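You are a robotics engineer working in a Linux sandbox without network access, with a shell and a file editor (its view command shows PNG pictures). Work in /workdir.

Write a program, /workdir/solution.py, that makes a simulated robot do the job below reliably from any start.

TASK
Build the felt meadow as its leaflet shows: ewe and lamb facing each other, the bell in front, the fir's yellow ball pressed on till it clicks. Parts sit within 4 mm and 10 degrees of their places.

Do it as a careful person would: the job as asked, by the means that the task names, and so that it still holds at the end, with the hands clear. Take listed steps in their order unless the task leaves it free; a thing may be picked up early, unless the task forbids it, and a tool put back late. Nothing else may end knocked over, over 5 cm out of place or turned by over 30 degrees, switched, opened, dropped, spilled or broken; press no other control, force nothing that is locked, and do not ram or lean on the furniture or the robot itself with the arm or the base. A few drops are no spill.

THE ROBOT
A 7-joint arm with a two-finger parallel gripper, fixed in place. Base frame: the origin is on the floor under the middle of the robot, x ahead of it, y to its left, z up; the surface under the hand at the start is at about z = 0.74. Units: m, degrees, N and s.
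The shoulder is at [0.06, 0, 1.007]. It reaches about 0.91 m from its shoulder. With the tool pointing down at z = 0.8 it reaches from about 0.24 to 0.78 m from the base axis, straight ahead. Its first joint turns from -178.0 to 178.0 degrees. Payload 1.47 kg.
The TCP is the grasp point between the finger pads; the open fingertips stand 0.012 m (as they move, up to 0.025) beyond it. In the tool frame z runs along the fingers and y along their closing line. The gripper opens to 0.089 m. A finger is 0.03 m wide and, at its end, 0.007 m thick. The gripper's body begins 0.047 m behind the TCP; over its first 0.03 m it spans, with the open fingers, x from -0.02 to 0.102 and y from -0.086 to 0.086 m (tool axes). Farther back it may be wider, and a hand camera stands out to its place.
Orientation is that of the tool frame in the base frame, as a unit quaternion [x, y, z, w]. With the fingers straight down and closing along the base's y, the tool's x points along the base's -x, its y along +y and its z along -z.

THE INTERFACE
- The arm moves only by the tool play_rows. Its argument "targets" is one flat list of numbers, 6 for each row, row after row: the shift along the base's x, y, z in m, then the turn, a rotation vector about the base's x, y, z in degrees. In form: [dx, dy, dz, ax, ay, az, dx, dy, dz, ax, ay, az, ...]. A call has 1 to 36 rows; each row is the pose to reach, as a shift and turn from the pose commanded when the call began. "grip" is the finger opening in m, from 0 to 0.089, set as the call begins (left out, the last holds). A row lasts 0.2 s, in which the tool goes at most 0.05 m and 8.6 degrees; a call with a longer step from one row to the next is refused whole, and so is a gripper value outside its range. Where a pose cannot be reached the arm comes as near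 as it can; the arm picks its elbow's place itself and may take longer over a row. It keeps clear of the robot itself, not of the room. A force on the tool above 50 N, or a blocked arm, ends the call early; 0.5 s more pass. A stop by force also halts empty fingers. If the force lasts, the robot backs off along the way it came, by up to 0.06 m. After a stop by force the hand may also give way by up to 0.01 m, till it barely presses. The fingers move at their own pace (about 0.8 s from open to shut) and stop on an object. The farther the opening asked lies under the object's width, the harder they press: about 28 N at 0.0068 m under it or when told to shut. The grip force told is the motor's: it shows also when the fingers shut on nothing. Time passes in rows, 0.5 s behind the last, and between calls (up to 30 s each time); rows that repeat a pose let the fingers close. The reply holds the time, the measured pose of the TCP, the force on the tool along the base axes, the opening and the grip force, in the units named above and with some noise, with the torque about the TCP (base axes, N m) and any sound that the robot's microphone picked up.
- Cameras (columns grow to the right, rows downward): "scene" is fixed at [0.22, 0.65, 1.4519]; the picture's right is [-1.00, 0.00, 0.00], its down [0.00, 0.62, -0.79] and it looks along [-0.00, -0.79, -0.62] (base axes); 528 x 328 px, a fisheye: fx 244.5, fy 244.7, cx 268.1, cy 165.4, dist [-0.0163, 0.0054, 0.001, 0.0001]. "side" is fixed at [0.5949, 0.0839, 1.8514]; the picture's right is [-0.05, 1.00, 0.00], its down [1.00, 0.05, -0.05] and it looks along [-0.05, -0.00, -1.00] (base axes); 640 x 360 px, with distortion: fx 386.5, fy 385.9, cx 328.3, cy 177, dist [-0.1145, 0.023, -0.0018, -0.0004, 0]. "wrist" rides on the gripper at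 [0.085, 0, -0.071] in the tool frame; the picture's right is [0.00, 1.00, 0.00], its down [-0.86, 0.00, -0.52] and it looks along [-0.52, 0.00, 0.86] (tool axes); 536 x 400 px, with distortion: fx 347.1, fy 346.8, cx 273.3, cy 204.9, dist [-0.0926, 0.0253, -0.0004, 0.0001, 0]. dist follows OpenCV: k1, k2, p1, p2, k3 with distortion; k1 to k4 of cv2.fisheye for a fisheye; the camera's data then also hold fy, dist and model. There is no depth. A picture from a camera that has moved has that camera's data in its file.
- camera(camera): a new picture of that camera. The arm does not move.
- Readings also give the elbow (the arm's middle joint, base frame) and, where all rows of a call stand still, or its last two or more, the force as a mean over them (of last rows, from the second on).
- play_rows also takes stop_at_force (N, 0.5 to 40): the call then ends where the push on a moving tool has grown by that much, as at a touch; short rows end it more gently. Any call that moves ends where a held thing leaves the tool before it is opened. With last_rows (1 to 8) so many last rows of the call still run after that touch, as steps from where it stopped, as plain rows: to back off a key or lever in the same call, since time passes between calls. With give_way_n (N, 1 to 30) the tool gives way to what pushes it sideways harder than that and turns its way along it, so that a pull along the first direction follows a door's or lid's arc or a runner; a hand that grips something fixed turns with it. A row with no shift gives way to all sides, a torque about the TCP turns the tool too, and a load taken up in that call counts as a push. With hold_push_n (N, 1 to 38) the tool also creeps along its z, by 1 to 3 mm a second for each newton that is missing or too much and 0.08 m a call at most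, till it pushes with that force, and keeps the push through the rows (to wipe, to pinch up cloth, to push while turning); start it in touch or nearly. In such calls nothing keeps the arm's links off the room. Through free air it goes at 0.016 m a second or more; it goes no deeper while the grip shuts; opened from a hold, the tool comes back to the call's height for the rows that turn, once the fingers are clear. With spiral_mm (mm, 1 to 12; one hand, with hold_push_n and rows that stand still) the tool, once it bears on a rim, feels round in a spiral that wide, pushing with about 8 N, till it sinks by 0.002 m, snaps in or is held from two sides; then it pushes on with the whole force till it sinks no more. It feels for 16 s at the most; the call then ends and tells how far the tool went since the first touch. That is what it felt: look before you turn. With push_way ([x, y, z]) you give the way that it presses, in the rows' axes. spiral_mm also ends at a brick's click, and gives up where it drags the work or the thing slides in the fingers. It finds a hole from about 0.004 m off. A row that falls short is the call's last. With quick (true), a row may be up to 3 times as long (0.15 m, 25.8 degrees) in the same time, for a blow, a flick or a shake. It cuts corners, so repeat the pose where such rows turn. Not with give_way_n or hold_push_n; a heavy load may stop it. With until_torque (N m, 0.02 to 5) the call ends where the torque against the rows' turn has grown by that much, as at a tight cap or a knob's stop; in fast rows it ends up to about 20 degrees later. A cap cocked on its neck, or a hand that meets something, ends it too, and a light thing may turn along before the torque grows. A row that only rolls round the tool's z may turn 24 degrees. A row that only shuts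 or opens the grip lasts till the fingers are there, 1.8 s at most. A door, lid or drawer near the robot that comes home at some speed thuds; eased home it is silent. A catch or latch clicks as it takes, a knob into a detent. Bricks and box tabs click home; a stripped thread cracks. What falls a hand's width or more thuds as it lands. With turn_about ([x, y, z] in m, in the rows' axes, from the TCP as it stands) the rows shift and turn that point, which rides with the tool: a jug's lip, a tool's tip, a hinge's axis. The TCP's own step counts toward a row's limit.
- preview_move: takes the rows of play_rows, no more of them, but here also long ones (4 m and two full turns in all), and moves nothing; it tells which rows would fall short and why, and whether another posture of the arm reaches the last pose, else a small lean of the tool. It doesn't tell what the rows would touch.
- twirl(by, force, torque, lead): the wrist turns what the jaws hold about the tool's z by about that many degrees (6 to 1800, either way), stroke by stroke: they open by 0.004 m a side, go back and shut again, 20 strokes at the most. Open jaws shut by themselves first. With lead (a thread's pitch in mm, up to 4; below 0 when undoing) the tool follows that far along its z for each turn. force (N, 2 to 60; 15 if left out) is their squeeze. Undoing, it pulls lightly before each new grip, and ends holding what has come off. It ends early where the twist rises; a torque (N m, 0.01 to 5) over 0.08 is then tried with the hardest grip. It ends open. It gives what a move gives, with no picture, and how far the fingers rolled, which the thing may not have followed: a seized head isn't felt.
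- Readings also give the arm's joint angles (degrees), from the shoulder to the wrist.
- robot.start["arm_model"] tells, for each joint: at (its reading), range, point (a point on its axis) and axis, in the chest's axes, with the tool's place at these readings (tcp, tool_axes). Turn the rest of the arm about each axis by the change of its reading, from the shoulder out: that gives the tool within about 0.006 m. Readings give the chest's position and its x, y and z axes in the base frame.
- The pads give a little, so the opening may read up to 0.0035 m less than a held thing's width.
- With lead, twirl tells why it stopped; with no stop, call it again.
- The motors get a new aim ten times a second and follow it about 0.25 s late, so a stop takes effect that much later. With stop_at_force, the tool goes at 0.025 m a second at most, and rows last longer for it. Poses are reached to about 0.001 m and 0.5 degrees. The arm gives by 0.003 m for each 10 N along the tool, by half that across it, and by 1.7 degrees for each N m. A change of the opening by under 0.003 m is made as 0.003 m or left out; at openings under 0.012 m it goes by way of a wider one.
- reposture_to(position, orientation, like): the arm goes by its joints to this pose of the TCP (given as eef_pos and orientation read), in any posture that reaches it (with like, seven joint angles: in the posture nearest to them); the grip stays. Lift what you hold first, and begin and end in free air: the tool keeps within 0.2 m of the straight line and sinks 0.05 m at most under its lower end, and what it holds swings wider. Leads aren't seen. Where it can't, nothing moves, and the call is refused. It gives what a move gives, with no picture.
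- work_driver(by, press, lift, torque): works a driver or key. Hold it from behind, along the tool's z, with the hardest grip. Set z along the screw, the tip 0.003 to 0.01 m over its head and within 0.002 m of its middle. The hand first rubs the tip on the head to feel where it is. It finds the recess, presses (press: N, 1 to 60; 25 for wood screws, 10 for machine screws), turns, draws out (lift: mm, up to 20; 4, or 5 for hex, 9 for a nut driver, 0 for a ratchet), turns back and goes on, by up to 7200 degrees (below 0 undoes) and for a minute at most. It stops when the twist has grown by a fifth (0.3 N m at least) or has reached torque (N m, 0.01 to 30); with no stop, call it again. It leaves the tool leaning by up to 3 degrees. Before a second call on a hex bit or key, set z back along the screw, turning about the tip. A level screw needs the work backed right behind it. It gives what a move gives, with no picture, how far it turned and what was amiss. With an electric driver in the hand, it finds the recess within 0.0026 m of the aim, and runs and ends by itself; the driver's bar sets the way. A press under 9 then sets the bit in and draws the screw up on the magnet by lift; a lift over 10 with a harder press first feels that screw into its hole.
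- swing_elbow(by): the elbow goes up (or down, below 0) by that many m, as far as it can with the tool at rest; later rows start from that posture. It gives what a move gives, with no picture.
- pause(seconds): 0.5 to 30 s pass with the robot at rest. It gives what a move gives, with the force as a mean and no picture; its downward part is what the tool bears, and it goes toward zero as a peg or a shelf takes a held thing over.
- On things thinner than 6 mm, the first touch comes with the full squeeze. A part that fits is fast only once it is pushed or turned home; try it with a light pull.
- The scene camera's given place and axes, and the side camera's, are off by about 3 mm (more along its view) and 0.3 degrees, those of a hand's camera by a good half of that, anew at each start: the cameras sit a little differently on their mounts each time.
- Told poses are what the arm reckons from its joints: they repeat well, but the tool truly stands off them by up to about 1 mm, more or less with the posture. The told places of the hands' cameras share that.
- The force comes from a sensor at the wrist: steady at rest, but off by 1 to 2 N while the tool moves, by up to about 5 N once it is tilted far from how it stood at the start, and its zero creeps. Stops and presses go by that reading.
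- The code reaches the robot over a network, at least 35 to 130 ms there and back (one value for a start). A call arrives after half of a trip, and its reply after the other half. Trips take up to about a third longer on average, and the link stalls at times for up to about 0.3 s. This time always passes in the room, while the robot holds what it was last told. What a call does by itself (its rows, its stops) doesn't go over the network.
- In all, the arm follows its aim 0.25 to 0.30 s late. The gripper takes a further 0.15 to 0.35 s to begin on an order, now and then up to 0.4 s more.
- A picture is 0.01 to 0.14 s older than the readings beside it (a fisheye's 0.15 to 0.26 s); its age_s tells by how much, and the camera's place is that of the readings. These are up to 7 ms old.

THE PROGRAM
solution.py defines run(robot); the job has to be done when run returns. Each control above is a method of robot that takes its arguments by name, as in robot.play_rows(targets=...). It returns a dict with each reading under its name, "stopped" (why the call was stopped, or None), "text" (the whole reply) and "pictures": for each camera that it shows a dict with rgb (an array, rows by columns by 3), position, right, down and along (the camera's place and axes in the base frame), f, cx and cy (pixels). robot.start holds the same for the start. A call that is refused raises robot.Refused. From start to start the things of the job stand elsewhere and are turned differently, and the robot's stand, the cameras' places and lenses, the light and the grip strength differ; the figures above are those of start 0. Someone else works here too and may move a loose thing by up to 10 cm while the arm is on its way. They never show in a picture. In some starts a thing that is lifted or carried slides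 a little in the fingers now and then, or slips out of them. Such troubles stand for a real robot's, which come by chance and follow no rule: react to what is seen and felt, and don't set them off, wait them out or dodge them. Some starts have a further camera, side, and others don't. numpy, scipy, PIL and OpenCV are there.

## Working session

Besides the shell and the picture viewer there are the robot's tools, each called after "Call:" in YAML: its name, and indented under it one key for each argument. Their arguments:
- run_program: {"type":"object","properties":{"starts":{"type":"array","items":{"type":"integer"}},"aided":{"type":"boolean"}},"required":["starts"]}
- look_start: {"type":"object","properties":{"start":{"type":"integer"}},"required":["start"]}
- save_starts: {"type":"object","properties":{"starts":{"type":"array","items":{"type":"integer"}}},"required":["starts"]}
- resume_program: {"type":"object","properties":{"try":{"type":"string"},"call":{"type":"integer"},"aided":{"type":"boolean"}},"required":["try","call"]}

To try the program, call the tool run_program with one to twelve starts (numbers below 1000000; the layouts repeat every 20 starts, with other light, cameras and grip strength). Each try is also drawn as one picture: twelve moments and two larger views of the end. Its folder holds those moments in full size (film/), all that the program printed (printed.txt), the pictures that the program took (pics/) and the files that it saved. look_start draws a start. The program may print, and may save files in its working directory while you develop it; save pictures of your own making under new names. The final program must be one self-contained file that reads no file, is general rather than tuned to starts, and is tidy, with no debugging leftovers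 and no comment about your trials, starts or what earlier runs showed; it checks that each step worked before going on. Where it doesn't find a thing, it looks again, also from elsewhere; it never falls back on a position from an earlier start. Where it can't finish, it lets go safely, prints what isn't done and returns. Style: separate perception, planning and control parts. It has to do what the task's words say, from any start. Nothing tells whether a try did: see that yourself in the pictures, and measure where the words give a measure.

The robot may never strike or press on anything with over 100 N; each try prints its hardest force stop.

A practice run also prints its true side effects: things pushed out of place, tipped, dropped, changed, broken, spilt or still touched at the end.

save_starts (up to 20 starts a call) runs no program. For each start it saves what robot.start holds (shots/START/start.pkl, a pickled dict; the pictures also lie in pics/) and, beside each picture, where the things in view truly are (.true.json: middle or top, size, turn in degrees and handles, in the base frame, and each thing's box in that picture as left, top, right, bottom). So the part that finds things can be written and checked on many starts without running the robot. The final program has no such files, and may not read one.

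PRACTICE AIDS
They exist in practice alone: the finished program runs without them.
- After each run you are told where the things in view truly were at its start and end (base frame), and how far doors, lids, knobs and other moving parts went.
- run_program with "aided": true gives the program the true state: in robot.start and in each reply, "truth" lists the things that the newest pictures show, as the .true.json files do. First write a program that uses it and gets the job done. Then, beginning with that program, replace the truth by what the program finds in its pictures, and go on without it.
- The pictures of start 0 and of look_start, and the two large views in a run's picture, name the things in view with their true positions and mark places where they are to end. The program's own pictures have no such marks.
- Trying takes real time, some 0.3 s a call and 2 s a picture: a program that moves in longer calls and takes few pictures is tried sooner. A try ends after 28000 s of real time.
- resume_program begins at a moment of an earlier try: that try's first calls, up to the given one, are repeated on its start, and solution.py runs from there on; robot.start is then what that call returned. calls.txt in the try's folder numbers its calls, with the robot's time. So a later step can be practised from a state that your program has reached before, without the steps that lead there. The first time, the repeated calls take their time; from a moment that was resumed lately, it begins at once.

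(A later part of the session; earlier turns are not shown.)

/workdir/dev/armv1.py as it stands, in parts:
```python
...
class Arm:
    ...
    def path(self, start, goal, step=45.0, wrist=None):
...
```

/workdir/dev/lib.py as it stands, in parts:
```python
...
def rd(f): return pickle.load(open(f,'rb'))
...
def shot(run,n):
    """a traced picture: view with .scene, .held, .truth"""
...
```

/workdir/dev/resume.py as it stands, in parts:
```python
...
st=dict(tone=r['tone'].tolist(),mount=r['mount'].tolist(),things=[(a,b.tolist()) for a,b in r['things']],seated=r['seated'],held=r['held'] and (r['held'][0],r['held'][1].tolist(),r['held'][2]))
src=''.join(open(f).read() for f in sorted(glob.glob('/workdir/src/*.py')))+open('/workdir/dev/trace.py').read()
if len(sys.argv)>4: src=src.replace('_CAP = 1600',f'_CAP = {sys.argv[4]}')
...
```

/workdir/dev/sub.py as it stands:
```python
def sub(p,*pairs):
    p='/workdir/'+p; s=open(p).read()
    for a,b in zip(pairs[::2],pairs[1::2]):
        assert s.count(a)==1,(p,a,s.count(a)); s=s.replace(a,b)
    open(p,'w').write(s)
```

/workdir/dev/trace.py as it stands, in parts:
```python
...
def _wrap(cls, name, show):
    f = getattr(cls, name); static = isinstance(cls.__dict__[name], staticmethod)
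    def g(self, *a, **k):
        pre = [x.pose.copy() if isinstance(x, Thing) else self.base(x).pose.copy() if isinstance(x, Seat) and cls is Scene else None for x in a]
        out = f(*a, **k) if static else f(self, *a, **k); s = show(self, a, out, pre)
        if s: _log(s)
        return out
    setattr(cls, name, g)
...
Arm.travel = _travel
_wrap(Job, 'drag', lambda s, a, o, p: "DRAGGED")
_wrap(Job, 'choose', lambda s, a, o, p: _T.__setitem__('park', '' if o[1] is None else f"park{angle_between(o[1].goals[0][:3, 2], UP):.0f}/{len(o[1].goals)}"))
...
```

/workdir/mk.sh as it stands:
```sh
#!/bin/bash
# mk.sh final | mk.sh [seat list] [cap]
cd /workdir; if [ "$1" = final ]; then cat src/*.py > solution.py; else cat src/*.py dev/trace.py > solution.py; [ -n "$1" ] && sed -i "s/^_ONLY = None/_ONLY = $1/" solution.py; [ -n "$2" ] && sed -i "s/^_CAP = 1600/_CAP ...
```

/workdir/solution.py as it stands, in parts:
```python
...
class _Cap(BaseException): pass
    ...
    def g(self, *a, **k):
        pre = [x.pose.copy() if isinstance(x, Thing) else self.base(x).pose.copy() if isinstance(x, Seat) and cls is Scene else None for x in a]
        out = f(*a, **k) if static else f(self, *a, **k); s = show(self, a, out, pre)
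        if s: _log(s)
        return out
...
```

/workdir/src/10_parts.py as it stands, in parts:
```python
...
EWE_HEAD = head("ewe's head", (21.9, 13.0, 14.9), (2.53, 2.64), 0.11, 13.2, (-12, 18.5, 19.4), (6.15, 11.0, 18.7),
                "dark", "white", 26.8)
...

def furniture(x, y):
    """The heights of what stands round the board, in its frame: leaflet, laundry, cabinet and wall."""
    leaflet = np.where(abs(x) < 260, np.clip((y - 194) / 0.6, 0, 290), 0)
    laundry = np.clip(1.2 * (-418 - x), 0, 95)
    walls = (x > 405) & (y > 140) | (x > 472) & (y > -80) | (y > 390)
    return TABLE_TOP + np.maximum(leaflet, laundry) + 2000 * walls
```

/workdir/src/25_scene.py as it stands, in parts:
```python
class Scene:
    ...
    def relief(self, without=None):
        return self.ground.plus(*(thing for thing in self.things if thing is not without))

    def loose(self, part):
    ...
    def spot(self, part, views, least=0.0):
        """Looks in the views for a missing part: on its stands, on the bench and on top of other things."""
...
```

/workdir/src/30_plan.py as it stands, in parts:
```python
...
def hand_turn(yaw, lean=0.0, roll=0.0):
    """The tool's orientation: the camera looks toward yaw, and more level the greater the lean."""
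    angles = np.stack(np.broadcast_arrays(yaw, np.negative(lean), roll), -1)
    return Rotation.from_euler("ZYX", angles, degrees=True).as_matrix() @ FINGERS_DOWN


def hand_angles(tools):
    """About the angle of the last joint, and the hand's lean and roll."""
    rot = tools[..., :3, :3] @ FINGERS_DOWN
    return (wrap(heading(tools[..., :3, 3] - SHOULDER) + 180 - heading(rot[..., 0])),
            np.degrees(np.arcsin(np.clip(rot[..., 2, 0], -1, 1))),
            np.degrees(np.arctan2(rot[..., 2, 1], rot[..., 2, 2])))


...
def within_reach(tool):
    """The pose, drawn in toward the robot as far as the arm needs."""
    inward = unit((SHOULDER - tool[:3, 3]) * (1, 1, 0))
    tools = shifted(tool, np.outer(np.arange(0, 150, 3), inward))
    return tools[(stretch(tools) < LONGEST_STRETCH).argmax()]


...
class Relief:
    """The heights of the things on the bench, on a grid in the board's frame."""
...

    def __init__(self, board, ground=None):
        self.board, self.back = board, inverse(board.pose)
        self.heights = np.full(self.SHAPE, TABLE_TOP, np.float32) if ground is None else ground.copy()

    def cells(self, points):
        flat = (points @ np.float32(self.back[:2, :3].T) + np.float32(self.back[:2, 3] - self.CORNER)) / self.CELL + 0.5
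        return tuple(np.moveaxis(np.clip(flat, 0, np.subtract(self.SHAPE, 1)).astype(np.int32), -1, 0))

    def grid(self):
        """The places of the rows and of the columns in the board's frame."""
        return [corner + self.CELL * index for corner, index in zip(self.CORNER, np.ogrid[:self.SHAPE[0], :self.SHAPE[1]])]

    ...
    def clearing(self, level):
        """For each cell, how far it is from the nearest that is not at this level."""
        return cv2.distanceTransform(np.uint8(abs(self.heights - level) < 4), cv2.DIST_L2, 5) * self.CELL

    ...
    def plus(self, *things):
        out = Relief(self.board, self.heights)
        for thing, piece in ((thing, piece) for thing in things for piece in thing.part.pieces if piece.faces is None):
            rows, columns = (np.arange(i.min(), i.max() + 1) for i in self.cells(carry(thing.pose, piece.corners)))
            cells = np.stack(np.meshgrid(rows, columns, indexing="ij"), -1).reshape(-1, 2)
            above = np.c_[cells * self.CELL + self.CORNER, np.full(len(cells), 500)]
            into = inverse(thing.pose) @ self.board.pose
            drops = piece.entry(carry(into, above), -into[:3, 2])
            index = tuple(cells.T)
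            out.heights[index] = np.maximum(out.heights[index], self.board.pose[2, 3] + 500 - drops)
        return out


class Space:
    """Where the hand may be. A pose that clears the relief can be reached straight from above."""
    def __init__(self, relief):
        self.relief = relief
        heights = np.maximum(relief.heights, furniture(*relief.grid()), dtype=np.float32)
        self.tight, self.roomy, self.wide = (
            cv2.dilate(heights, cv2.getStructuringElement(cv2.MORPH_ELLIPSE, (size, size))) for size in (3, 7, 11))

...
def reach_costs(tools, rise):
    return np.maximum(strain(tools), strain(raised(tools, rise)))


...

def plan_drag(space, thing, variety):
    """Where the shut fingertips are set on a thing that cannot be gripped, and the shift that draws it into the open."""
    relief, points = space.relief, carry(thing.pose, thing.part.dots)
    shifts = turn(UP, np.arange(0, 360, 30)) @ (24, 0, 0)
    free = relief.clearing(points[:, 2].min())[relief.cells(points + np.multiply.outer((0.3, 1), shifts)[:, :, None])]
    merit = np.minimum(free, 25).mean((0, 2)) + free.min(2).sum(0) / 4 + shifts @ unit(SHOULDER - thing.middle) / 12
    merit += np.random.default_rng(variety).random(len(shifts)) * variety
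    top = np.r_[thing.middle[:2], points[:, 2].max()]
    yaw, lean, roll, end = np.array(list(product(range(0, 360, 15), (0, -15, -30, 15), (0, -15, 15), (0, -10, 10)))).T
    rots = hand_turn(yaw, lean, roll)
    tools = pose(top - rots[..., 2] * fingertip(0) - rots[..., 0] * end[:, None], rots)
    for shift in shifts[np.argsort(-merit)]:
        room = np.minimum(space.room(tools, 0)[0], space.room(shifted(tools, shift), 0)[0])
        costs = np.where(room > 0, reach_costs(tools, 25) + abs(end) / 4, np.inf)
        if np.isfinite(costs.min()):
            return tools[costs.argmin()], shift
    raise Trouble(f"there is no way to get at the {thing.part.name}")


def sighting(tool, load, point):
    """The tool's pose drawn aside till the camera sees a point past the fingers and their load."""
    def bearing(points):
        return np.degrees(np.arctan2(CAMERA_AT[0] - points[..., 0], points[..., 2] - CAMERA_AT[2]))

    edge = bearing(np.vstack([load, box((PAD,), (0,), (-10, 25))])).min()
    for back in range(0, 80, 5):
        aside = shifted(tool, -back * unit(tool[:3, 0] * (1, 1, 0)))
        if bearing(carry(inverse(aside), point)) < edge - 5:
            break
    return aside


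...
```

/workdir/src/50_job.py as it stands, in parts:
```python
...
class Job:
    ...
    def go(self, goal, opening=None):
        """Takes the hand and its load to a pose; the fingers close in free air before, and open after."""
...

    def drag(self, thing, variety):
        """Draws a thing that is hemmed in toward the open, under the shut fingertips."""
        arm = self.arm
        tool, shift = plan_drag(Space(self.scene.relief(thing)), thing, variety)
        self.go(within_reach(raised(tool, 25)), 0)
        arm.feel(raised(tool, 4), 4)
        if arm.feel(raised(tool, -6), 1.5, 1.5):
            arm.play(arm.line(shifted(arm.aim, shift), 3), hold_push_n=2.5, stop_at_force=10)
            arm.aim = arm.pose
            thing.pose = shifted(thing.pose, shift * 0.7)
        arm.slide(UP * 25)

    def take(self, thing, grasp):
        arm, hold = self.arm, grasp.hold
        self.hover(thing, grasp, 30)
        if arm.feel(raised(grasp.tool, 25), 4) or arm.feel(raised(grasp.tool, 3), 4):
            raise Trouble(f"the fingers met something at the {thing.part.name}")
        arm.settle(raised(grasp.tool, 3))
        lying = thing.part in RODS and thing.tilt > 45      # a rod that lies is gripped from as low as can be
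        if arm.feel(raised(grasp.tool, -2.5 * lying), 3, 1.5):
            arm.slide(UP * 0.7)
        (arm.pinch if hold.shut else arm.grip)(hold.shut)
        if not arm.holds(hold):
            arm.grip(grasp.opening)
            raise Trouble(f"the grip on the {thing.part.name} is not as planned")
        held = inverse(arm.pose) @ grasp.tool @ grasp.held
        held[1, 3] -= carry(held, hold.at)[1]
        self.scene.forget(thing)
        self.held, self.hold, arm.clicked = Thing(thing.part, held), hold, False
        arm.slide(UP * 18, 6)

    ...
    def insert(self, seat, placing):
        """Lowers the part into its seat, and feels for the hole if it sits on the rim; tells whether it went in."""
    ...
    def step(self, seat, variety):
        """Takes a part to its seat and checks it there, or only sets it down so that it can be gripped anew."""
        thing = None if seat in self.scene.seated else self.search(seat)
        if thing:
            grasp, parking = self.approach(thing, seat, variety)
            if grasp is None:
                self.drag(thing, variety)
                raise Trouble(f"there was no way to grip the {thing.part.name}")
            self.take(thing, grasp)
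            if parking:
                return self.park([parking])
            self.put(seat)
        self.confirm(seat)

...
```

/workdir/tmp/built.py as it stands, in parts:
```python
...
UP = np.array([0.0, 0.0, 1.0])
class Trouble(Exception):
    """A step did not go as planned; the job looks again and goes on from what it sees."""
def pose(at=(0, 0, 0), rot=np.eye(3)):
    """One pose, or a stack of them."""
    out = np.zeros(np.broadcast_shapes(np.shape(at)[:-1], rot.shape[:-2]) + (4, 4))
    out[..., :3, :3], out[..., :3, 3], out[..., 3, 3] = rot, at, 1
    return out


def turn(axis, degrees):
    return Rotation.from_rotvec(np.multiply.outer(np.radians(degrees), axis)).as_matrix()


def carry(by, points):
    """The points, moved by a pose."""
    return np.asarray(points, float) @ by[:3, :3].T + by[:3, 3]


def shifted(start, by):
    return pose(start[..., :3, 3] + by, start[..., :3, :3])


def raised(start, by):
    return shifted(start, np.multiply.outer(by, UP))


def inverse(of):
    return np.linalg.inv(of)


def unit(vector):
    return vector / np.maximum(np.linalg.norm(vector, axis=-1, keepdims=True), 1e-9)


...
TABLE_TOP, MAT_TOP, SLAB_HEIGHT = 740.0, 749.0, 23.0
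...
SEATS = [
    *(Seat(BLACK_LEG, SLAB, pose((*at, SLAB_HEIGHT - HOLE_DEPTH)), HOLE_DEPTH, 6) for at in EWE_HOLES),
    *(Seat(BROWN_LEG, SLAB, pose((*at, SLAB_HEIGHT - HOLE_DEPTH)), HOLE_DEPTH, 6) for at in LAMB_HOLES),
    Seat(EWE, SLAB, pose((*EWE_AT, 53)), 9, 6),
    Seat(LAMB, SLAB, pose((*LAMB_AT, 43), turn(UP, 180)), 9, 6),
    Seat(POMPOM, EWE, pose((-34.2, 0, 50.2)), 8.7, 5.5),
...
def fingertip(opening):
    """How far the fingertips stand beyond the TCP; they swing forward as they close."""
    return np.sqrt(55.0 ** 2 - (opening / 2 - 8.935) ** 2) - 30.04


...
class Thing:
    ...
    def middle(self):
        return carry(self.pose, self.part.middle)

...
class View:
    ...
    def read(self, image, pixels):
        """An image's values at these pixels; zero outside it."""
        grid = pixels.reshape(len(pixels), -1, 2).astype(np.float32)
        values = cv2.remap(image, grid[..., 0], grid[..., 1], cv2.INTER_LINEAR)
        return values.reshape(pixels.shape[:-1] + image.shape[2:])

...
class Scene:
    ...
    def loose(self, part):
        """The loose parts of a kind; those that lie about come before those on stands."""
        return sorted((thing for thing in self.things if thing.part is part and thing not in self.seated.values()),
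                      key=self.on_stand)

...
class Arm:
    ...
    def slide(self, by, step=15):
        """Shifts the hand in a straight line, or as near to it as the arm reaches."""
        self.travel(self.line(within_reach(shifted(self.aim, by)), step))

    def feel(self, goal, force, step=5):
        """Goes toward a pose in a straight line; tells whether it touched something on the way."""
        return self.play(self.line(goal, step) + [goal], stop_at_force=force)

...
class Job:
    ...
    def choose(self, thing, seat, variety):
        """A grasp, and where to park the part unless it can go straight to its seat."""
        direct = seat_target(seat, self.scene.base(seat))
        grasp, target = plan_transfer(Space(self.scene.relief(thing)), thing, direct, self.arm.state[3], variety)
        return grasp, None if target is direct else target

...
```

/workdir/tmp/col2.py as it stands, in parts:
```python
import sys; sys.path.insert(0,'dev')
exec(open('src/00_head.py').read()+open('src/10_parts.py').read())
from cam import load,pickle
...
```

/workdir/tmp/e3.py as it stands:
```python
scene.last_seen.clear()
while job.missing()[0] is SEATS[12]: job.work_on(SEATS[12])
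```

```bash
cd /workdir; ls runs/050_start201/film; python - <<'EOF'
exec(open('/workdir/dev/lib.py').read())
last=None
for n in range(1,32):
    r=rd(f'runs/050_start201/v{n:03d}.pkl'); s=[(t['name'][:8],(np.array(t['centre'])*1000).round().astype(int).tolist(),t['yaw']) for t in r['truth'] if t['name'] in('bell collar','tail pompom')]
    if s!=last and s: print(n,s)
    last=s
EOF
```

```text
00_371s.png
01_435s.png
02_484s.png
03_568s.png
04_665s.png
05_740s.png
06_864s.png
07_960s.png
08_1147s.png
09_1345s.png
10_1518s.png
11_1721s.png
1 [('tail pom', [381, 295, 757], 140.0)]
2 [('bell col', [496, 322, 856], -31.0), ('tail pom', [381, 295, 757], 140.0)]
8 [('bell col', [496, 322, 856], -31.0), ('tail pom', [381, 295, 757], 140.0)]
10 [('tail pom', [381, 295, 757], 140.0)]
12 [('bell col', [496, 322, 856], -31.0), ('tail pom', [381, 295, 757], 140.0)]
13 [('tail pom', [381, 295, 757], 140.0)]
16 [('bell col', [496, 322, 856], -31.0)]
```

View /workdir/runs/050_start201/film.png

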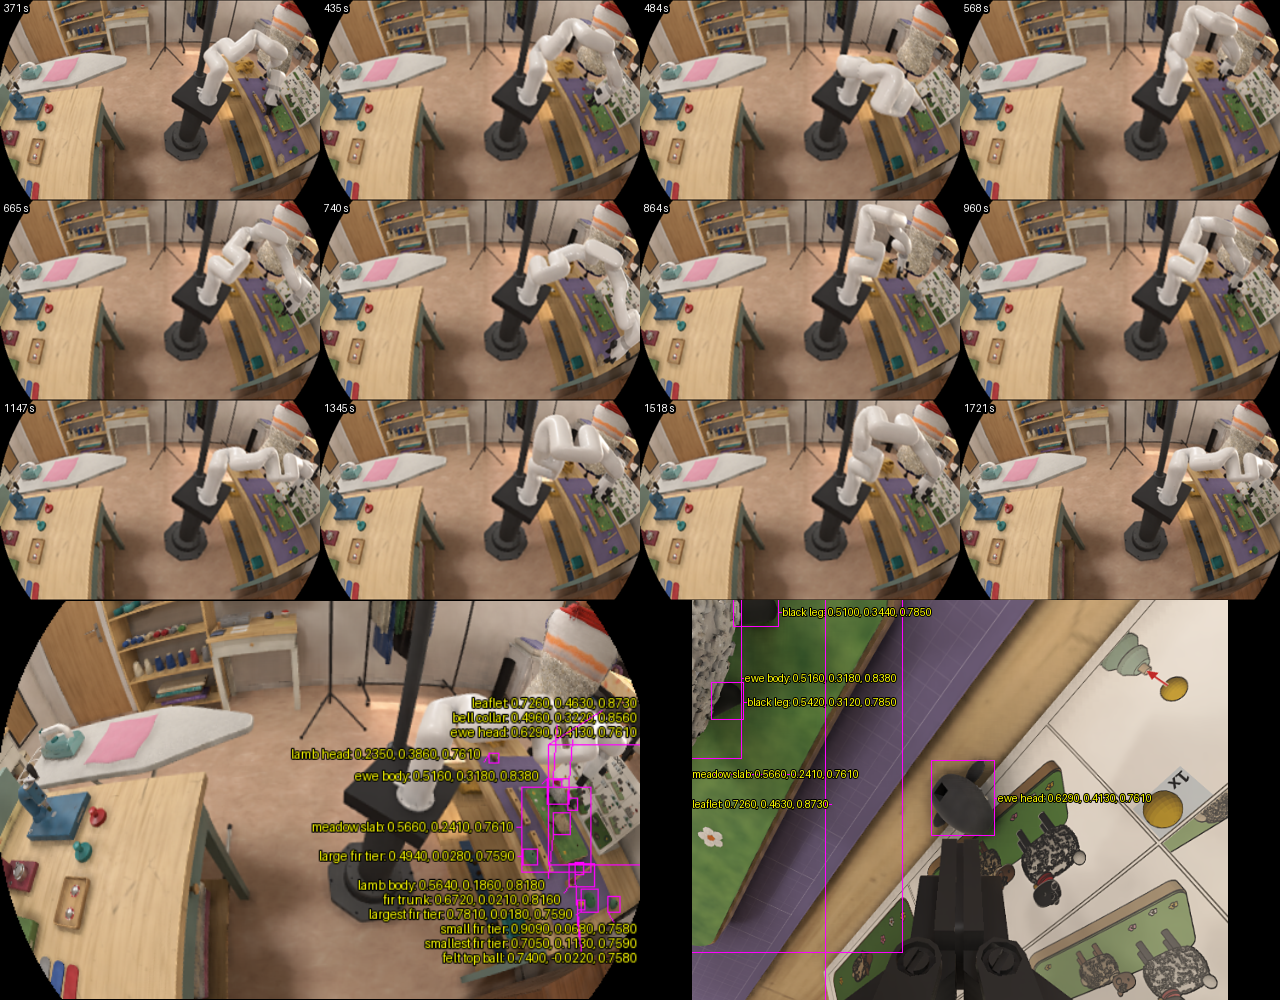

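```bash
cd /workdir && for r in runs/04[0-5]_*; do grep -H -A3 "DRAGGED" $r/log.txt | grep "update" | cut -c1-130; done | head -30
```

```text
runs/042_start203/log.txt-[749s c412]    raise the lamb's body is not where it was ['build', 'fill', 'step', 'approach', 'update']
runs/042_start203/log.txt-[942s c435]   v78 update lamb's body True d[ 8.5 14.3  0. ] tilt106 m1.00/0.93/0.85 TRUE[0.2 0.9 0.2] ti
runs/042_start203/log.txt-[1102s c451]   v82 update lamb's body False d[ 7.6 19.5 14.8] tilt71 m0.95/0.85/0.47 TRUE[  5.3  -3.1 -1
runs/042_start203/log.txt-[1317s c472]   v88 update lamb's body False d[ 7.6  8.2 11.1] tilt51 m0.96/0.78/0.42 TRUE[  0.8  -0.  -1
runs/042_start203/log.txt-[1579s c495]   v95 update lamb's body False d[14.8  9.2  1.3] tilt109 m0.84/0.85/0.53 TRUE[-0.3 -0.4 -1.
runs/042_start203/log.txt-[1744s c511]    raise the lamb's body is not where it was ['build', 'fill', 'step', 'approach', 'update'
runs/042_start203/log.txt-[1931s c530]   v104 update lamb's body True d[ 7.5 12.5  3.8] tilt112 m1.00/0.89/0.80 TRUE[ 1.6  2.7 -3.
runs/042_start203/log.txt-[2096s c549]   v108 update lamb's body True d[ 7.6 12.8  2.5] tilt111 m1.00/0.90/0.78 TRUE[ 1.6  2.4 -2.
runs/042_start203/log.txt-[2266s c568]   v112 update lamb's body False d[6.7 4.4 5.9] tilt38 m0.95/0.76/0.44 TRUE[  3.1   2.5 -12.
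runs/042_start211/log.txt-[1165s c650]   v128 update trunk True d[0.9 0.2 4.2] tilt97 m1.00/0.82/0.86 TRUE[-0.5 -0.  -4.3] tilt93
runs/042_start211/log.txt-[1824s c1015]   v183 update yellow ball True d[-5.8 10.7  0.7] tilt111 m0.97/0.94/0.93 
runs/042_start211/log.txt-[1898s c1039]   v191 update yellow ball True d[-17.7  11.1  -0.9] tilt167 m0.91/0.87/0.95 
runs/042_start211/log.txt-[2013s c1063]   v199 update yellow ball True d[-5.1 12.8  8. ] tilt177 m1.00/0.86/0.83 
runs/045_start207/log.txt-[1014s c496]   v93 update ewe's head True d[14.2 -9.8 -0.8] tilt25 m0.90/0.90/0.67 TRUE[-0.1  1.7  0.3] 
runs/045_start207/log.txt-[1143s c514]   v97 update ewe's head True d[14.6 -8.4  0. ] tilt90 m0.94/0.99/0.70 TRUE[-0.5  1.4 -0.5] 
runs/045_start207/log.txt-[1436s c571]   v116 update ewe's head True d[  8.1 -15.8  -0.7] tilt27 m0.90/0.90/0.68 TRUE[-0.1  2.5 -0
runs/045_start207/log.txt-[1556s c589]   v120 update ewe's head False d[13.2 -8.2  0. ] tilt133 m0.94/0.95/0.62 TRUE[ 0.9  1.1 -0.
runs/045_start207/log.txt-[1677s c607]   v124 update ewe's head True d[  8.5 -14.9  -0.1] tilt89 m0.94/0.99/0.71 TRUE[-0.6  1.5 -0
runs/045_start207/log.txt-[1959s c663]   v143 update ewe's head True d[  8.  -15.8  -0.4] tilt26 m0.89/0.90/0.68 TRUE[-0.2  2.2 -0
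runs/045_start207/log.txt-[2084s c681]   v147 update ewe's head False d[12.9 -7.3  0.4] tilt107 m0.94/0.92/0.65 TRUE[ 1. -0. -1.] 
runs/045_start207/log.txt-[2226s c697]   v151 update ewe's head True d[  8.5 -14.8   0.1] tilt89 m0.94/0.99/0.72 TRUE[-0.7  0.9 -0
runs/045_start207/log.txt-[2534s c752]   v170 update ewe's head True d[17.2 -2.  -4.5] tilt134 m0.94/0.96/0.64 TRUE[-1.   2.7  4.1
runs/045_start207/log.txt-[2669s c768]   v174 update ewe's head False d[13.3 -8.5 -0.2] tilt134 m0.95/0.96/0.61 TRUE[ 0.6  0.7 -0.
runs/045_start207/log.txt-[2790s c786]   v178 update ewe's head True d[ -0.7 -18.   -1.8] tilt131 m0.94/0.96/0.70 TRUE[0.2 1.8 1.3
runs/045_start207/log.txt-[3086s c840]   v197 update ewe's head True d[16.9 -0.1 -0. ] tilt90 m0.94/0.99/0.69 TRUE[-0.5  0.6 -0.6]
runs/045_start207/log.txt-[3218s c856]   v201 update ewe's head False d[12.9 -8.1  0. ] tilt133 m0.94/0.95/0.60 TRUE[ 1.2  0.4 -0.
runs/045_start207/log.txt-[3339s c874]   v205 update ewe's head True d[  8.4 -14.6   0.3] tilt89 m0.94/0.99/0.72 TRUE[-0.4  0.7 -0
runs/045_start208/log.txt-[841s c456]   v92 update tail pompom True d[-14.1  14.1  -0.4] tilt0 m1.00/0.86/0.80 TRUE[ 0.5 -1.5  0.3
runs/045_start208/log.txt-[916s c482]   v100 update tail pompom True d[-15.2  -6.   -0.9] tilt0 m1.00/0.87/0.81 TRUE[ 1.2 -0.8  0.
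runs/045_start212/log.txt-[1212s c668]   v124 update lamb's head True d[ -2.6 -13.9  -6.3] tilt80 m0.99/0.95/0.88 TRUE[ 1.8 -2.3 -
```

```bash
cd /workdir && cat > tmp/p.py <<'EOF'
import sys; sys.path.insert(0,'dev')
from sub import sub
s=open('src/30_plan.py').read()
i,j=s.index('def plan_drag'),s.index('def sighting')
s=s[:i]+'''def plan_sweep(space, thing, variety):
    """Where the shut fingertips start behind a thing that cannot be gripped, and the shift that sweeps it toward the open."""
    relief, points = space.relief, carry(thing.pose, thing.part.dots)
    beside, free, rng = Space(relief.plus(thing)), relief.clearing(MAT_TOP), np.random.default_rng(variety)
    aside, lean, roll, behind = np.array(list(product(range(0, 360, 90), range(-30, 31, 15), (0, -15, 15),
                                                      np.arange(4, thing.part.radius + 16, 4)))).T
    options = []
    for yaw in range(0, 360, 30):
        shift, rots = turn(UP, yaw) @ (26, 0, 0), hand_turn(yaw + aside, lean, roll)
        tools = pose(thing.middle - np.outer(behind, unit(shift)) - rots[..., 2] * fingertip(0), rots)
        room = np.min([beside.room(tools, 0)[0]] + [space.room(shifted(tools, k * shift), 0)[0] for k in (0.5, 1)], axis=0) - 1
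        bite = points[:, 2].max() - thing.middle[2] + room
        costs = np.where(bite > 3, reach_costs(tools, 25) + behind / 8 - np.minimum(bite, 15), np.inf)
        jam = np.maximum(space.tight[relief.cells(points + shift)] - points[:, 2], 0).mean()
        costs += 3 * jam - min(free[relief.cells(thing.middle + shift)], 40) / 4 + 2 * variety * rng.random()
        options.append((costs.min(), raised(tools, -room)[costs.argmin()], shift))
    cost, tool, shift = min(options, key=lambda option: option[0])
    if np.isinf(cost):
        raise Trouble(f"there is no way to get at the {thing.part.name}")
    return tool, shift


'''+s[j:]
open('src/30_plan.py','w').write(s)
s=open('src/50_job.py').read()
i,j=s.index('    def drag'),s.index('    def take(')
s=s[:i]+'''    def sweep(self, thing, variety):
        """Nudges a thing that is hemmed in toward the open."""
        arm = self.arm
        tool, shift = plan_sweep(Space(self.scene.relief(thing)), thing, variety)
        self.go(within_reach(raised(tool, 45)), 0)
        if arm.feel(tool, 3):
            arm.slide(UP * 1.5)
        arm.feel(shifted(arm.aim, shift), 6)
        thing.pose = shifted(thing.pose, (arm.pose - tool)[:3, 3] * (0.6, 0.6, 0))
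        arm.slide(UP * 25)

'''+s[j:]
s=s.replace('self.drag(','self.sweep(')
open('src/50_job.py','w').write(s)
sub('dev/trace.py',"_wrap(Job, 'drag'","_wrap(Job, 'sweep'")
EOF
python tmp/p.py; cat > tmp/t.py <<'EOF'
exec(open('/workdir/dev/lib.py').read())
def test(sc,t):
    for var in (0,1,2):
        t0=time.process_time(); tool,shift=plan_sweep(Space(sc.relief(t)),t,var); B=inverse(sc.board.pose)
        print(t.part.name,carry(B,t.middle),'tip',carry(B,carry(tool,(0,0,fingertip(0)))),'shift',B[:3,:3]@shift,np.array(hand_angles(tool)),round(time.process_time()-t0,1),flush=True)
for run,n,idx in (('045_start207',96,12),('045_start208',91,10),('050_start201',19,12)):
    sc=shot(run,n).scene; test(sc,sc.loose(SEATS[idx].part)[0])
EOF
python tmp/t.py
```

```text
ewe's head [-239.23  -44.52   25.52] tip [-219.92  -49.71   39.6 ] shift [-25.11   6.75  -0.  ] [24.72  0.    0.  ] 1.2
ewe's head [-239.23  -44.52   25.52] tip [-219.92  -49.71   39.6 ] shift [-25.11   6.75  -0.  ] [24.72  0.    0.  ] 1.2
ewe's head [-239.23  -44.52   25.52] tip [-222.28  -61.5    38.87] shift [-18.37  18.4   -0.  ] [55.23  0.    0.  ] 1.2Traceback (most recent call last):
  File "/workdir/tmp/t.py", line 7, in <module>
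    sc=shot(run,n).scene; test(sc,sc.loose(SEATS[idx].part)[0])
                          ~~~~^^^^^^^^^^^^^^^^^^^^^^^^^^^^^^^^^
  File "/workdir/tmp/t.py", line 4, in test
    t0=time.process_time(); tool,shift=plan_sweep(Space(sc.relief(t)),t,var); B=inverse(sc.board.pose)
                                       ~~~~~~~~~~^^^^^^^^^^^^^^^^^^^^^^^^^^^
  File "/workdir/tmp/built.py", line 1550, in plan_sweep
    raise Trouble(f"there is no way to get at the {thing.part.name}")
Trouble: there is no way to get at the tail pompom
```

```bash
cd /workdir && cat > tmp/p.py <<'EOF'
import sys; sys.path.insert(0,'dev')
from sub import sub
sub('src/30_plan.py','''    aside, lean, roll, behind = np.array(list(product(range(0, 360, 90), range(-30, 31, 15), (0, -15, 15),
                                                      np.arange(4, thing.part.radius + 16, 4)))).T
''','''    spin, lean, roll, behind, aside = np.array(list(product(
        range(0, 360, 90), range(-30, 31, 15), (0, -15, 15), np.arange(4, thing.part.radius + 20, 4), (0, -9, 9)))).T
''','hand_turn(yaw + aside, lean, roll)\n        tools = pose(thing.middle - np.outer(behind, unit(shift)) - rots','hand_turn(yaw + spin, lean, roll)\n        tools = pose(thing.middle - np.c_[behind, aside, 0 * aside] @ turn(UP, yaw).T - rots',
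'reach_costs(tools, 25) + behind / 8 -','reach_costs(tools, 25) + behind / 8 + abs(aside) / 3 -')
EOF
python tmp/p.py; python tmp/t.py; python dev/resume.py 050_start201 19 tmp/e3.py 2000; grep -n "camera" runs/050_start201/calls.txt | awk '$2>1170 && $2<1200'
```

```text
ewe's head [-239.23  -44.52   25.52] tip [-219.92  -49.71   39.6 ] shift [-25.11   6.75  -0.  ] [24.72  0.    0.  ] 3.9
ewe's head [-239.23  -44.52   25.52] tip [-219.92  -49.71   39.6 ] shift [-25.11   6.75  -0.  ] [24.72  0.    0.  ] 3.7
ewe's head [-239.23  -44.52   25.52] tip [-222.28  -61.5    38.87] shift [-18.37  18.4   -0.  ] [55.23  0.    0.  ] 3.7
tail pompom [-233.75  -71.12   17.1 ] tip [-217.82  -95.84   10.71] shift [-6.71 25.12 -0.  ] [9.7 0.  0. ] 2.0
tail pompom [-233.75  -71.12   17.1 ] tip [-247.16  -44.95   10.7 ] shift [ 18.37 -18.4    0.  ] [-19.67   0.     0.  ] 2.1
tail pompom [-233.75  -71.12   17.1 ] tip [-207.59  -84.57   10.71] shift [-18.37  18.4   -0.  ] [-22.14   0.     0.  ] 2.1
ewe's head [-71.84 207.51  20.19] tip [-85.76 201.94  37.6 ] shift [25.11 -6.75  0.  ] [-82.76  15.    15.  ] 4.0
ewe's head [-71.84 207.51  20.19] tip [-54.06 202.94  37.4 ] shift [-25.12  -6.71   0.  ] [ 63.47  15.   -15.  ] 3.9
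ewe's head [-71.84 207.51  20.19] tip [-85.76 201.94  37.6 ] shift [25.11 -6.75  0.  ] [-82.76  15.    15.  ] 3.9
picture call 39
623:623 1180.2 s camera
```

Call:
resume_program:
  try: "050_start201"
  call: 623
  aided: true

```text
start 201: the program ran to its end; ended at 1882 s after 93 calls; force stops 0; side effects: none; picture: runs/051_start201/film.png
truly, at the start (base frame, m): meadow slab middle [0.566, 0.241, 0.761], turned -45.0 degrees; black leg middle [0.346, 0.248, 0.779], turned -45.0 degrees; black leg middle [0.377, 0.217, 0.779], turned -45.0 degrees; black leg middle [0.408, 0.186, 0.779], turned -45.0 degrees; black leg middle [0.439, 0.155, 0.779], turned -45.0 degrees; ewe body middle [0.448, 0.471, 0.785], turned 22.0 degrees; ewe head middle [0.351, 0.511, 0.763], turned -179.0 degrees; bell collar middle [0.4, 0.386, 0.76], turned -35.0 degrees; tail pompom middle [0.324, 0.277, 0.757], turned 149.0 degrees; brown leg middle [0.48, 0.114, 0.774], turned -45.0 degrees; brown leg middle [0.511, 0.083, 0.774], turned -45.0 degrees; brown leg middle [0.542, 0.052, 0.774], turned -45.0 degrees; brown leg middle [0.573, 0.021, 0.774], turned -45.0 degrees; lamb body middle [0.665, -0.127, 0.775], turned -68.0 degrees; lamb head middle [0.235, 0.386, 0.761], turned -44.0 degrees; fir trunk middle [0.672, 0.021, 0.816], turned -45.0 degrees
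truly, at the end (base frame, m): meadow slab middle [0.566, 0.241, 0.761], turned -45.0 degrees; ewe body middle [0.516, 0.318, 0.838], turned -45.0 degrees; ewe head middle [0.634, 0.421, 0.759], turned 33.0 degrees; bell collar middle [0.496, 0.322, 0.856], turned -31.0 degrees; tail pompom middle [0.381, 0.295, 0.757], turned 140.0 degrees; brown leg middle [0.543, 0.193, 0.78], turned -34.0 degrees; brown leg middle [0.541, 0.204, 0.778], turned 107.0 degrees; lamb body middle [0.564, 0.186, 0.818], turned 135.0 degrees; lamb head middle [0.235, 0.386, 0.761], turned -44.0 degrees; fir trunk middle [0.672, 0.021, 0.816], turned -45.0 degrees; largest fir tier middle [0.781, 0.018, 0.759], turned -45.0 degrees; large fir tier middle [0.494, 0.028, 0.759], turned -52.0 degrees; small fir tier middle [0.909, 0.068, 0.758], turned 35.0 degrees; smallest fir tier middle [0.705, 0.113, 0.759], turned 46.0 degrees; felt top ball middle [0.74, -0.022, 0.758], turned 91.0 degrees; purple project board middle [0.537, 0.212, 0.753], turned -45.0 degrees
truly, parts that move: red thread drawer slides from 0 (shut) to 129 (open) mm: 0 at the start, 0 to 0 on the way, 0 at the end; red beads drawer slides from 0 (shut) to 129 (open) mm: 0 at the start, 0 to 0 on the way, 0 at the end
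Trouble with the ewe's head: there was no way to grip the ewe's head
Trouble with the ewe's head: there was no way to grip the ewe's head
Trouble with the ewe's head: there was no way to grip the ewe's head
Trouble with the ewe's head: there was no way to grip the ewe's head
[1882s c93] END cpu 504
```

```bash
cd /workdir && grep -v "seated ewe\|^Trouble" runs/051*/log.txt | cut -c1-150 | head -40
```

```text
[1204s c2]   v1 update ewe's head True d[ 0.5  0.4 -0. ] tilt126 m0.93/0.89/0.75 TRUE[-1.4 -1.   0.8] tilt126 yaw1
[1230s c4]   v2 update ewe's head True d[-0.5 -0.2  0. ] tilt125 m0.93/0.90/0.75 m0.92/0.97/0.68 TRUE[-0.9 -0.7  0.8] tilt126 yaw1
[1263s c7]   v3 update ewe's head True d[-0.  -0.2  0. ] tilt125 m0.92/0.97/0.69 m0.94/0.98/0.63 TRUE[-0.9 -0.5  0.8] tilt126 yaw1
[1298s c9]   v4 update ewe's head True d[ 0.2  0.  -0. ] tilt125 m0.94/0.98/0.63 m0.90/0.97/0.72 TRUE[-1.  -0.5  0.8] tilt126 yaw1
[1348s c16] DRAGGED
[1348s c16]    raise there was no way to grip the ewe's head ['<module>', 'run', '<module>', 'work_on', 'step']
[1374s c20]   v5 update ewe's head True d[-5.4 10.6  1.4] tilt99 m0.93/0.95/0.65 TRUE[-0.2 -1.3 -0.6] tilt130 yaw132
[1395s c22]   v6 update ewe's head True d[ 0.5 -0.4 -1.7] tilt130 m0.94/0.92/0.70 m0.91/0.97/0.70 TRUE[-0.7 -0.8  1.2] tilt130 yaw1
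[1431s c25]   v7 update ewe's head True d[-0.   0.1  0.1] tilt130 m0.91/0.97/0.70 m0.92/0.96/0.69 TRUE[-0.6 -0.9  1.1] tilt130 yaw-0
[1470s c28]   v8 update ewe's head True d[ 0.  -0.1  0.1] tilt130 m0.92/0.96/0.69 m0.91/0.97/0.69 TRUE[-0.7 -0.8  1. ] tilt130 yaw-1
[1521s c35] DRAGGED
[1521s c35]    raise there was no way to grip the ewe's head ['<module>', 'run', '<module>', 'work_on', 'step']
[1551s c39]   v9 update ewe's head True d[14.5 -6.6 -0.7] tilt134 m0.92/0.94/0.73 TRUE[-1.3 -1.   1.7] tilt132 yaw0
[1577s c41]   v10 update ewe's head True d[ 0.1 -0.2  0.2] tilt133 m0.92/0.93/0.71 m0.90/0.98/0.68 TRUE[-1.4 -0.8  1.5] tilt132 yaw1
[1614s c44]   v11 update ewe's head True d[-0.  0.  0.] tilt133 m0.91/0.98/0.69 m0.92/0.96/0.68 TRUE[-1.4 -0.8  1.5] tilt132 yaw-0
[1653s c47]   v12 update ewe's head True d[-0.  0.  0.] tilt132 m0.92/0.96/0.68 m0.91/0.97/0.68 TRUE[-1.4 -0.8  1.4] tilt132 yaw0
[1694s c53] DRAGGED
[1694s c53]    raise there was no way to grip the ewe's head ['<module>', 'run', '<module>', 'work_on', 'step']
[1721s c57]   v13 update ewe's head False d[-4.7 15.8 -0. ] tilt58 m0.95/0.80/0.62 TRUE[-2.3 -1.8  0.5] tilt136 yaw19
[1738s c59]   v14 update ewe's head True d[-1.7 -1.  -0.5] tilt137 m0.95/0.93/0.74 m0.91/0.97/0.69 TRUE[-0.6 -0.8  1. ] tilt136 yaw1
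[1774s c62]   v15 update ewe's head True d[-0.1  0.   0. ] tilt136 m0.91/0.97/0.67 m0.92/0.97/0.67 TRUE[-0.5 -0.9  0.9] tilt136 yaw0
[1802s c64]   v16 update ewe's head True d[-0.1 -0.1 -0. ] tilt136 m0.92/0.97/0.67 m0.95/0.96/0.66 TRUE[-0.4 -0.8  1. ] tilt136 yaw-0
[1846s c69] DRAGGED
[1846s c69]    raise there was no way to grip the ewe's head ['<module>', 'run', '<module>', 'work_on', 'step']
[1869s c87] SURVEYED
[1869s c87] stock largest [310  36] t0; large t [ 101 -161] t0; small t [365 162] t26; lamb's  [-337  -90] t0; smalles [190  49] t0; yellow  [309 -23]
[1882s c93]   v27 seated lamb's body ok d[-1.2 -0.4  0.5] r[ 0.6 -0.4 -0.4] m0.96/0.91/0.89 TRUE[-0.7 -0.5  0.1] tilt0 yaw0
[1882s c93]   v27 seated tail pompom NONE d[-0.7 -0.1 -2.3] r[ 0.1 -0.2 -0. ] m1.00/0.41/0.21 TRUE[-110.6  -47.1 -103.6] tilt0
[1882s c93]   v27 seated collar NONE d[-0.4  0.1 -4.7] r[-0.8 -0.2 -1.2] m0.77/0.02/0.23 TRUE[-41.7  25.4  -3. ] tilt8 yaw14
[1882s c93] REVIEWED ['tail pompom', 'collar', "ewe's head", "lamb's head", 'trunk', 'largest tier', 'large tier', 'small tier', 'smallest tier', 'yel
[1882s c93] END cpu 504
```

```bash
cd /workdir && cat > tmp/p.py <<'EOF'
import sys; sys.path.insert(0,'dev')
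from sub import sub
sub('src/10_parts.py','''def furniture(x, y):
    """The heights of what stands round the board, in its frame: leaflet, laundry, cabinet and wall."""
    leaflet = np.where(abs(x) < 260, np.clip((y - 194) / 0.6, 0, 290), 0)
''','''LEAFLET_FOOT, LEAFLET_LEAN = 194.0, 0.6


def furniture(x, y, foot):
    """The heights of what stands round the board, in its frame: leaflet, laundry, cabinet and wall."""
    leaflet = np.where(abs(x) < 260, np.clip((y - foot) / LEAFLET_LEAN, 0, 290), 0)
''')
sub('src/30_plan.py','''    def __init__(self, board, ground=None):
        self.board, self.back = board, inverse(board.pose)
''','''    def __init__(self, board, ground=None, foot=LEAFLET_FOOT):
        self.board, self.back, self.foot = board, inverse(board.pose), foot
''','Relief(self.board, self.heights)','Relief(self.board, self.heights, self.foot)','furniture(*relief.grid())','furniture(*relief.grid(), relief.foot)')
sub('src/25_scene.py','''        return self.ground.plus(*(thing for thing in self.things if thing is not without))
''','''        """A thing that lies beyond the leaflet's nearest place shows that the leaflet stands farther back."""
        relief = self.ground.plus(*(thing for thing in self.things if thing is not without))
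        if without:
            beyond = carry(relief.back @ without.pose, without.part.corners) @ (0, 1, -LEAFLET_LEAN)
            relief.foot += np.clip(beyond.max() - 2 - relief.foot, 0, 20)
        return relief
''')
EOF
python tmp/p.py; cat > tmp/t.py <<'EOF'
exec(open('/workdir/dev/lib.py').read())
class A: pass
def test(sc,t,seat):
    j=Job.__new__(Job); j.scene=sc; j.arm=A(); j.arm.state=np.zeros(6); t0=time.process_time(); g,park=j.choose(t,seat,0)
    print(t.part.name,sc.relief(t).foot,round(t.tilt),g and (g.hold in t.part.holds,round(g.hold.width,1),np.array(hand_angles(g.tool)),carry(g.held,g.hold.at),g.opening),round(time.process_time()-t0,1),flush=True)
    tool,shift=plan_sweep(Space(sc.relief(t)),t,0); B=inverse(sc.board.pose); print(carry(B,t.middle),'tip',carry(B,carry(tool,(0,0,fingertip(0)))),'shift',B[:3,:3]@shift,np.array(hand_angles(tool)))
for run,n,idx in (('050_start201',19,12),('051_start201',16,12)):
    sc=shot(run,n).scene; test(sc,sc.loose(SEATS[idx].part)[0],SEATS[idx])
V=[shot('045_start201',n) for n in range(117,127)]; sc=V[0].scene; sc.spot(EWE_HEAD,V); t=sc.loose(EWE_HEAD)[0]; test(sc,t,SEATS[12])
EOF
python tmp/t.py
```

```text
ewe's head 210.05394958703104 124 (False, np.float64(27.0), array([ -9.57, -18.04,  -0.  ]), array([ 8.  ,  0.  , 22.77]), np.float64(42.98144585270358)) 28.1
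[-71.84 207.51  20.19] tip [-102.74  215.82   24.23] shift [25.11 -6.75  0.  ] [-82.22 -15.    15.  ]
ewe's head 214.0 136 (True, 26.8, array([ -5.69, -20.2 ,  -9.48]), array([ 8.  ,  0.  , 19.78]), np.float64(42.8)) 10.4
[-68.1  210.32  19.03] tip [-99.01 218.63  22.66] shift [25.11 -6.75  0.  ] [-82.49 -15.    15.  ]
ewe's head 207.42893749495437 134 (False, np.float64(30.6), array([-14.13, -22.66,   0.  ]), array([ 8.  , -0.  , 22.59]), np.float64(46.58187255082076)) 31.6
[-201.04  203.75   19.26] tip [-177.85  209.94   25.11] shift [-25.12  -6.71   0.  ] [-16. -30.   0.]
```

```bash
cd /workdir && cat > tmp/p.py <<'EOF'
import sys; sys.path.insert(0,'dev')
from sub import sub
sub('src/25_scene.py','''        """A thing that lies beyond the leaflet's nearest place shows that the leaflet stands farther back."""
''','','''        if without:
''','''        if without:             # if it lies where the leaflet might stand, the leaflet stands farther back
''')
EOF
python tmp/p.py; ./mk.sh "" 4000 "{'all':0.6}"; python dev/lint.py solution.py | head; cat dev/dl.py | head -30
```

```text
2314 solution.py
unused local at in lathe
unused local angle in lathe
unused local at in square
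unused local half_x in four
unused local half_y in four
unused local at in four
unused local above in standing
unused local .0 in genexpr
unused local .0 in genexpr
unused local .0 in genexpr
# dl.py RUN: one line per dropped seat
import sys,re
for run in sys.argv[1:]:
    print('==',run); line=None
    for l in open(f'/workdir/runs/{run}/log.txt'):
        m=re.match(r'\[(\d+)s c(\d+)\]\s+(.*)',l)
        if not m: continue
        t,c,s=m.groups()
        if s.startswith('DROP'):
            if line: print(line[:420])
            line=f"{t}s c{c} "+re.sub(r' \d+ \d+ \[.*','',s[5:])+':'; t0=int(t); tilt=None
        elif line is None: continue
        elif ' update ' in s: tilt=re.search(r'tilt(\d+)',s)[1]; v=s.split()[0]
        elif s.startswith('TAKE'): line+=f" {v}t{tilt}"+re.search(r' (h\d) ',s)[1]+(('>'+re.search(r'park(\S+)',s)[1]) if 'park' in s else '')
        elif s.startswith('raise') and 'on purpose' not in s: line+=' !'+('gone' if 'where it was' in s else 'grip' if 'not as planned' in s else 'nogrip' if 'no way to grip' in s else 'noget' if 'get at' in s else 'met' if 'met some' in s else 'notin' if 'not go in' in s else 'unseen' if 'to be seen' in s else re.sub(r' \[.*','',s[6:])[:40])
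        elif s.startswith('DRAGGED'): line+=' DRAG'
        elif s.startswith('SURVEYED'): line+=' SURVEY'
        elif s.startswith(('insert','ease')): line+=' i'+s.split()[1][0]+str(len(re.search(r'[TF]\[(.*?)\]',s)[1].split(',')))
        elif ' seated ' in s and ' ok ' in s: print(line[:420],f"OK {int(t)-t0}s"); line=None
    if line: print(line[:420],'UNFINISHED')
```

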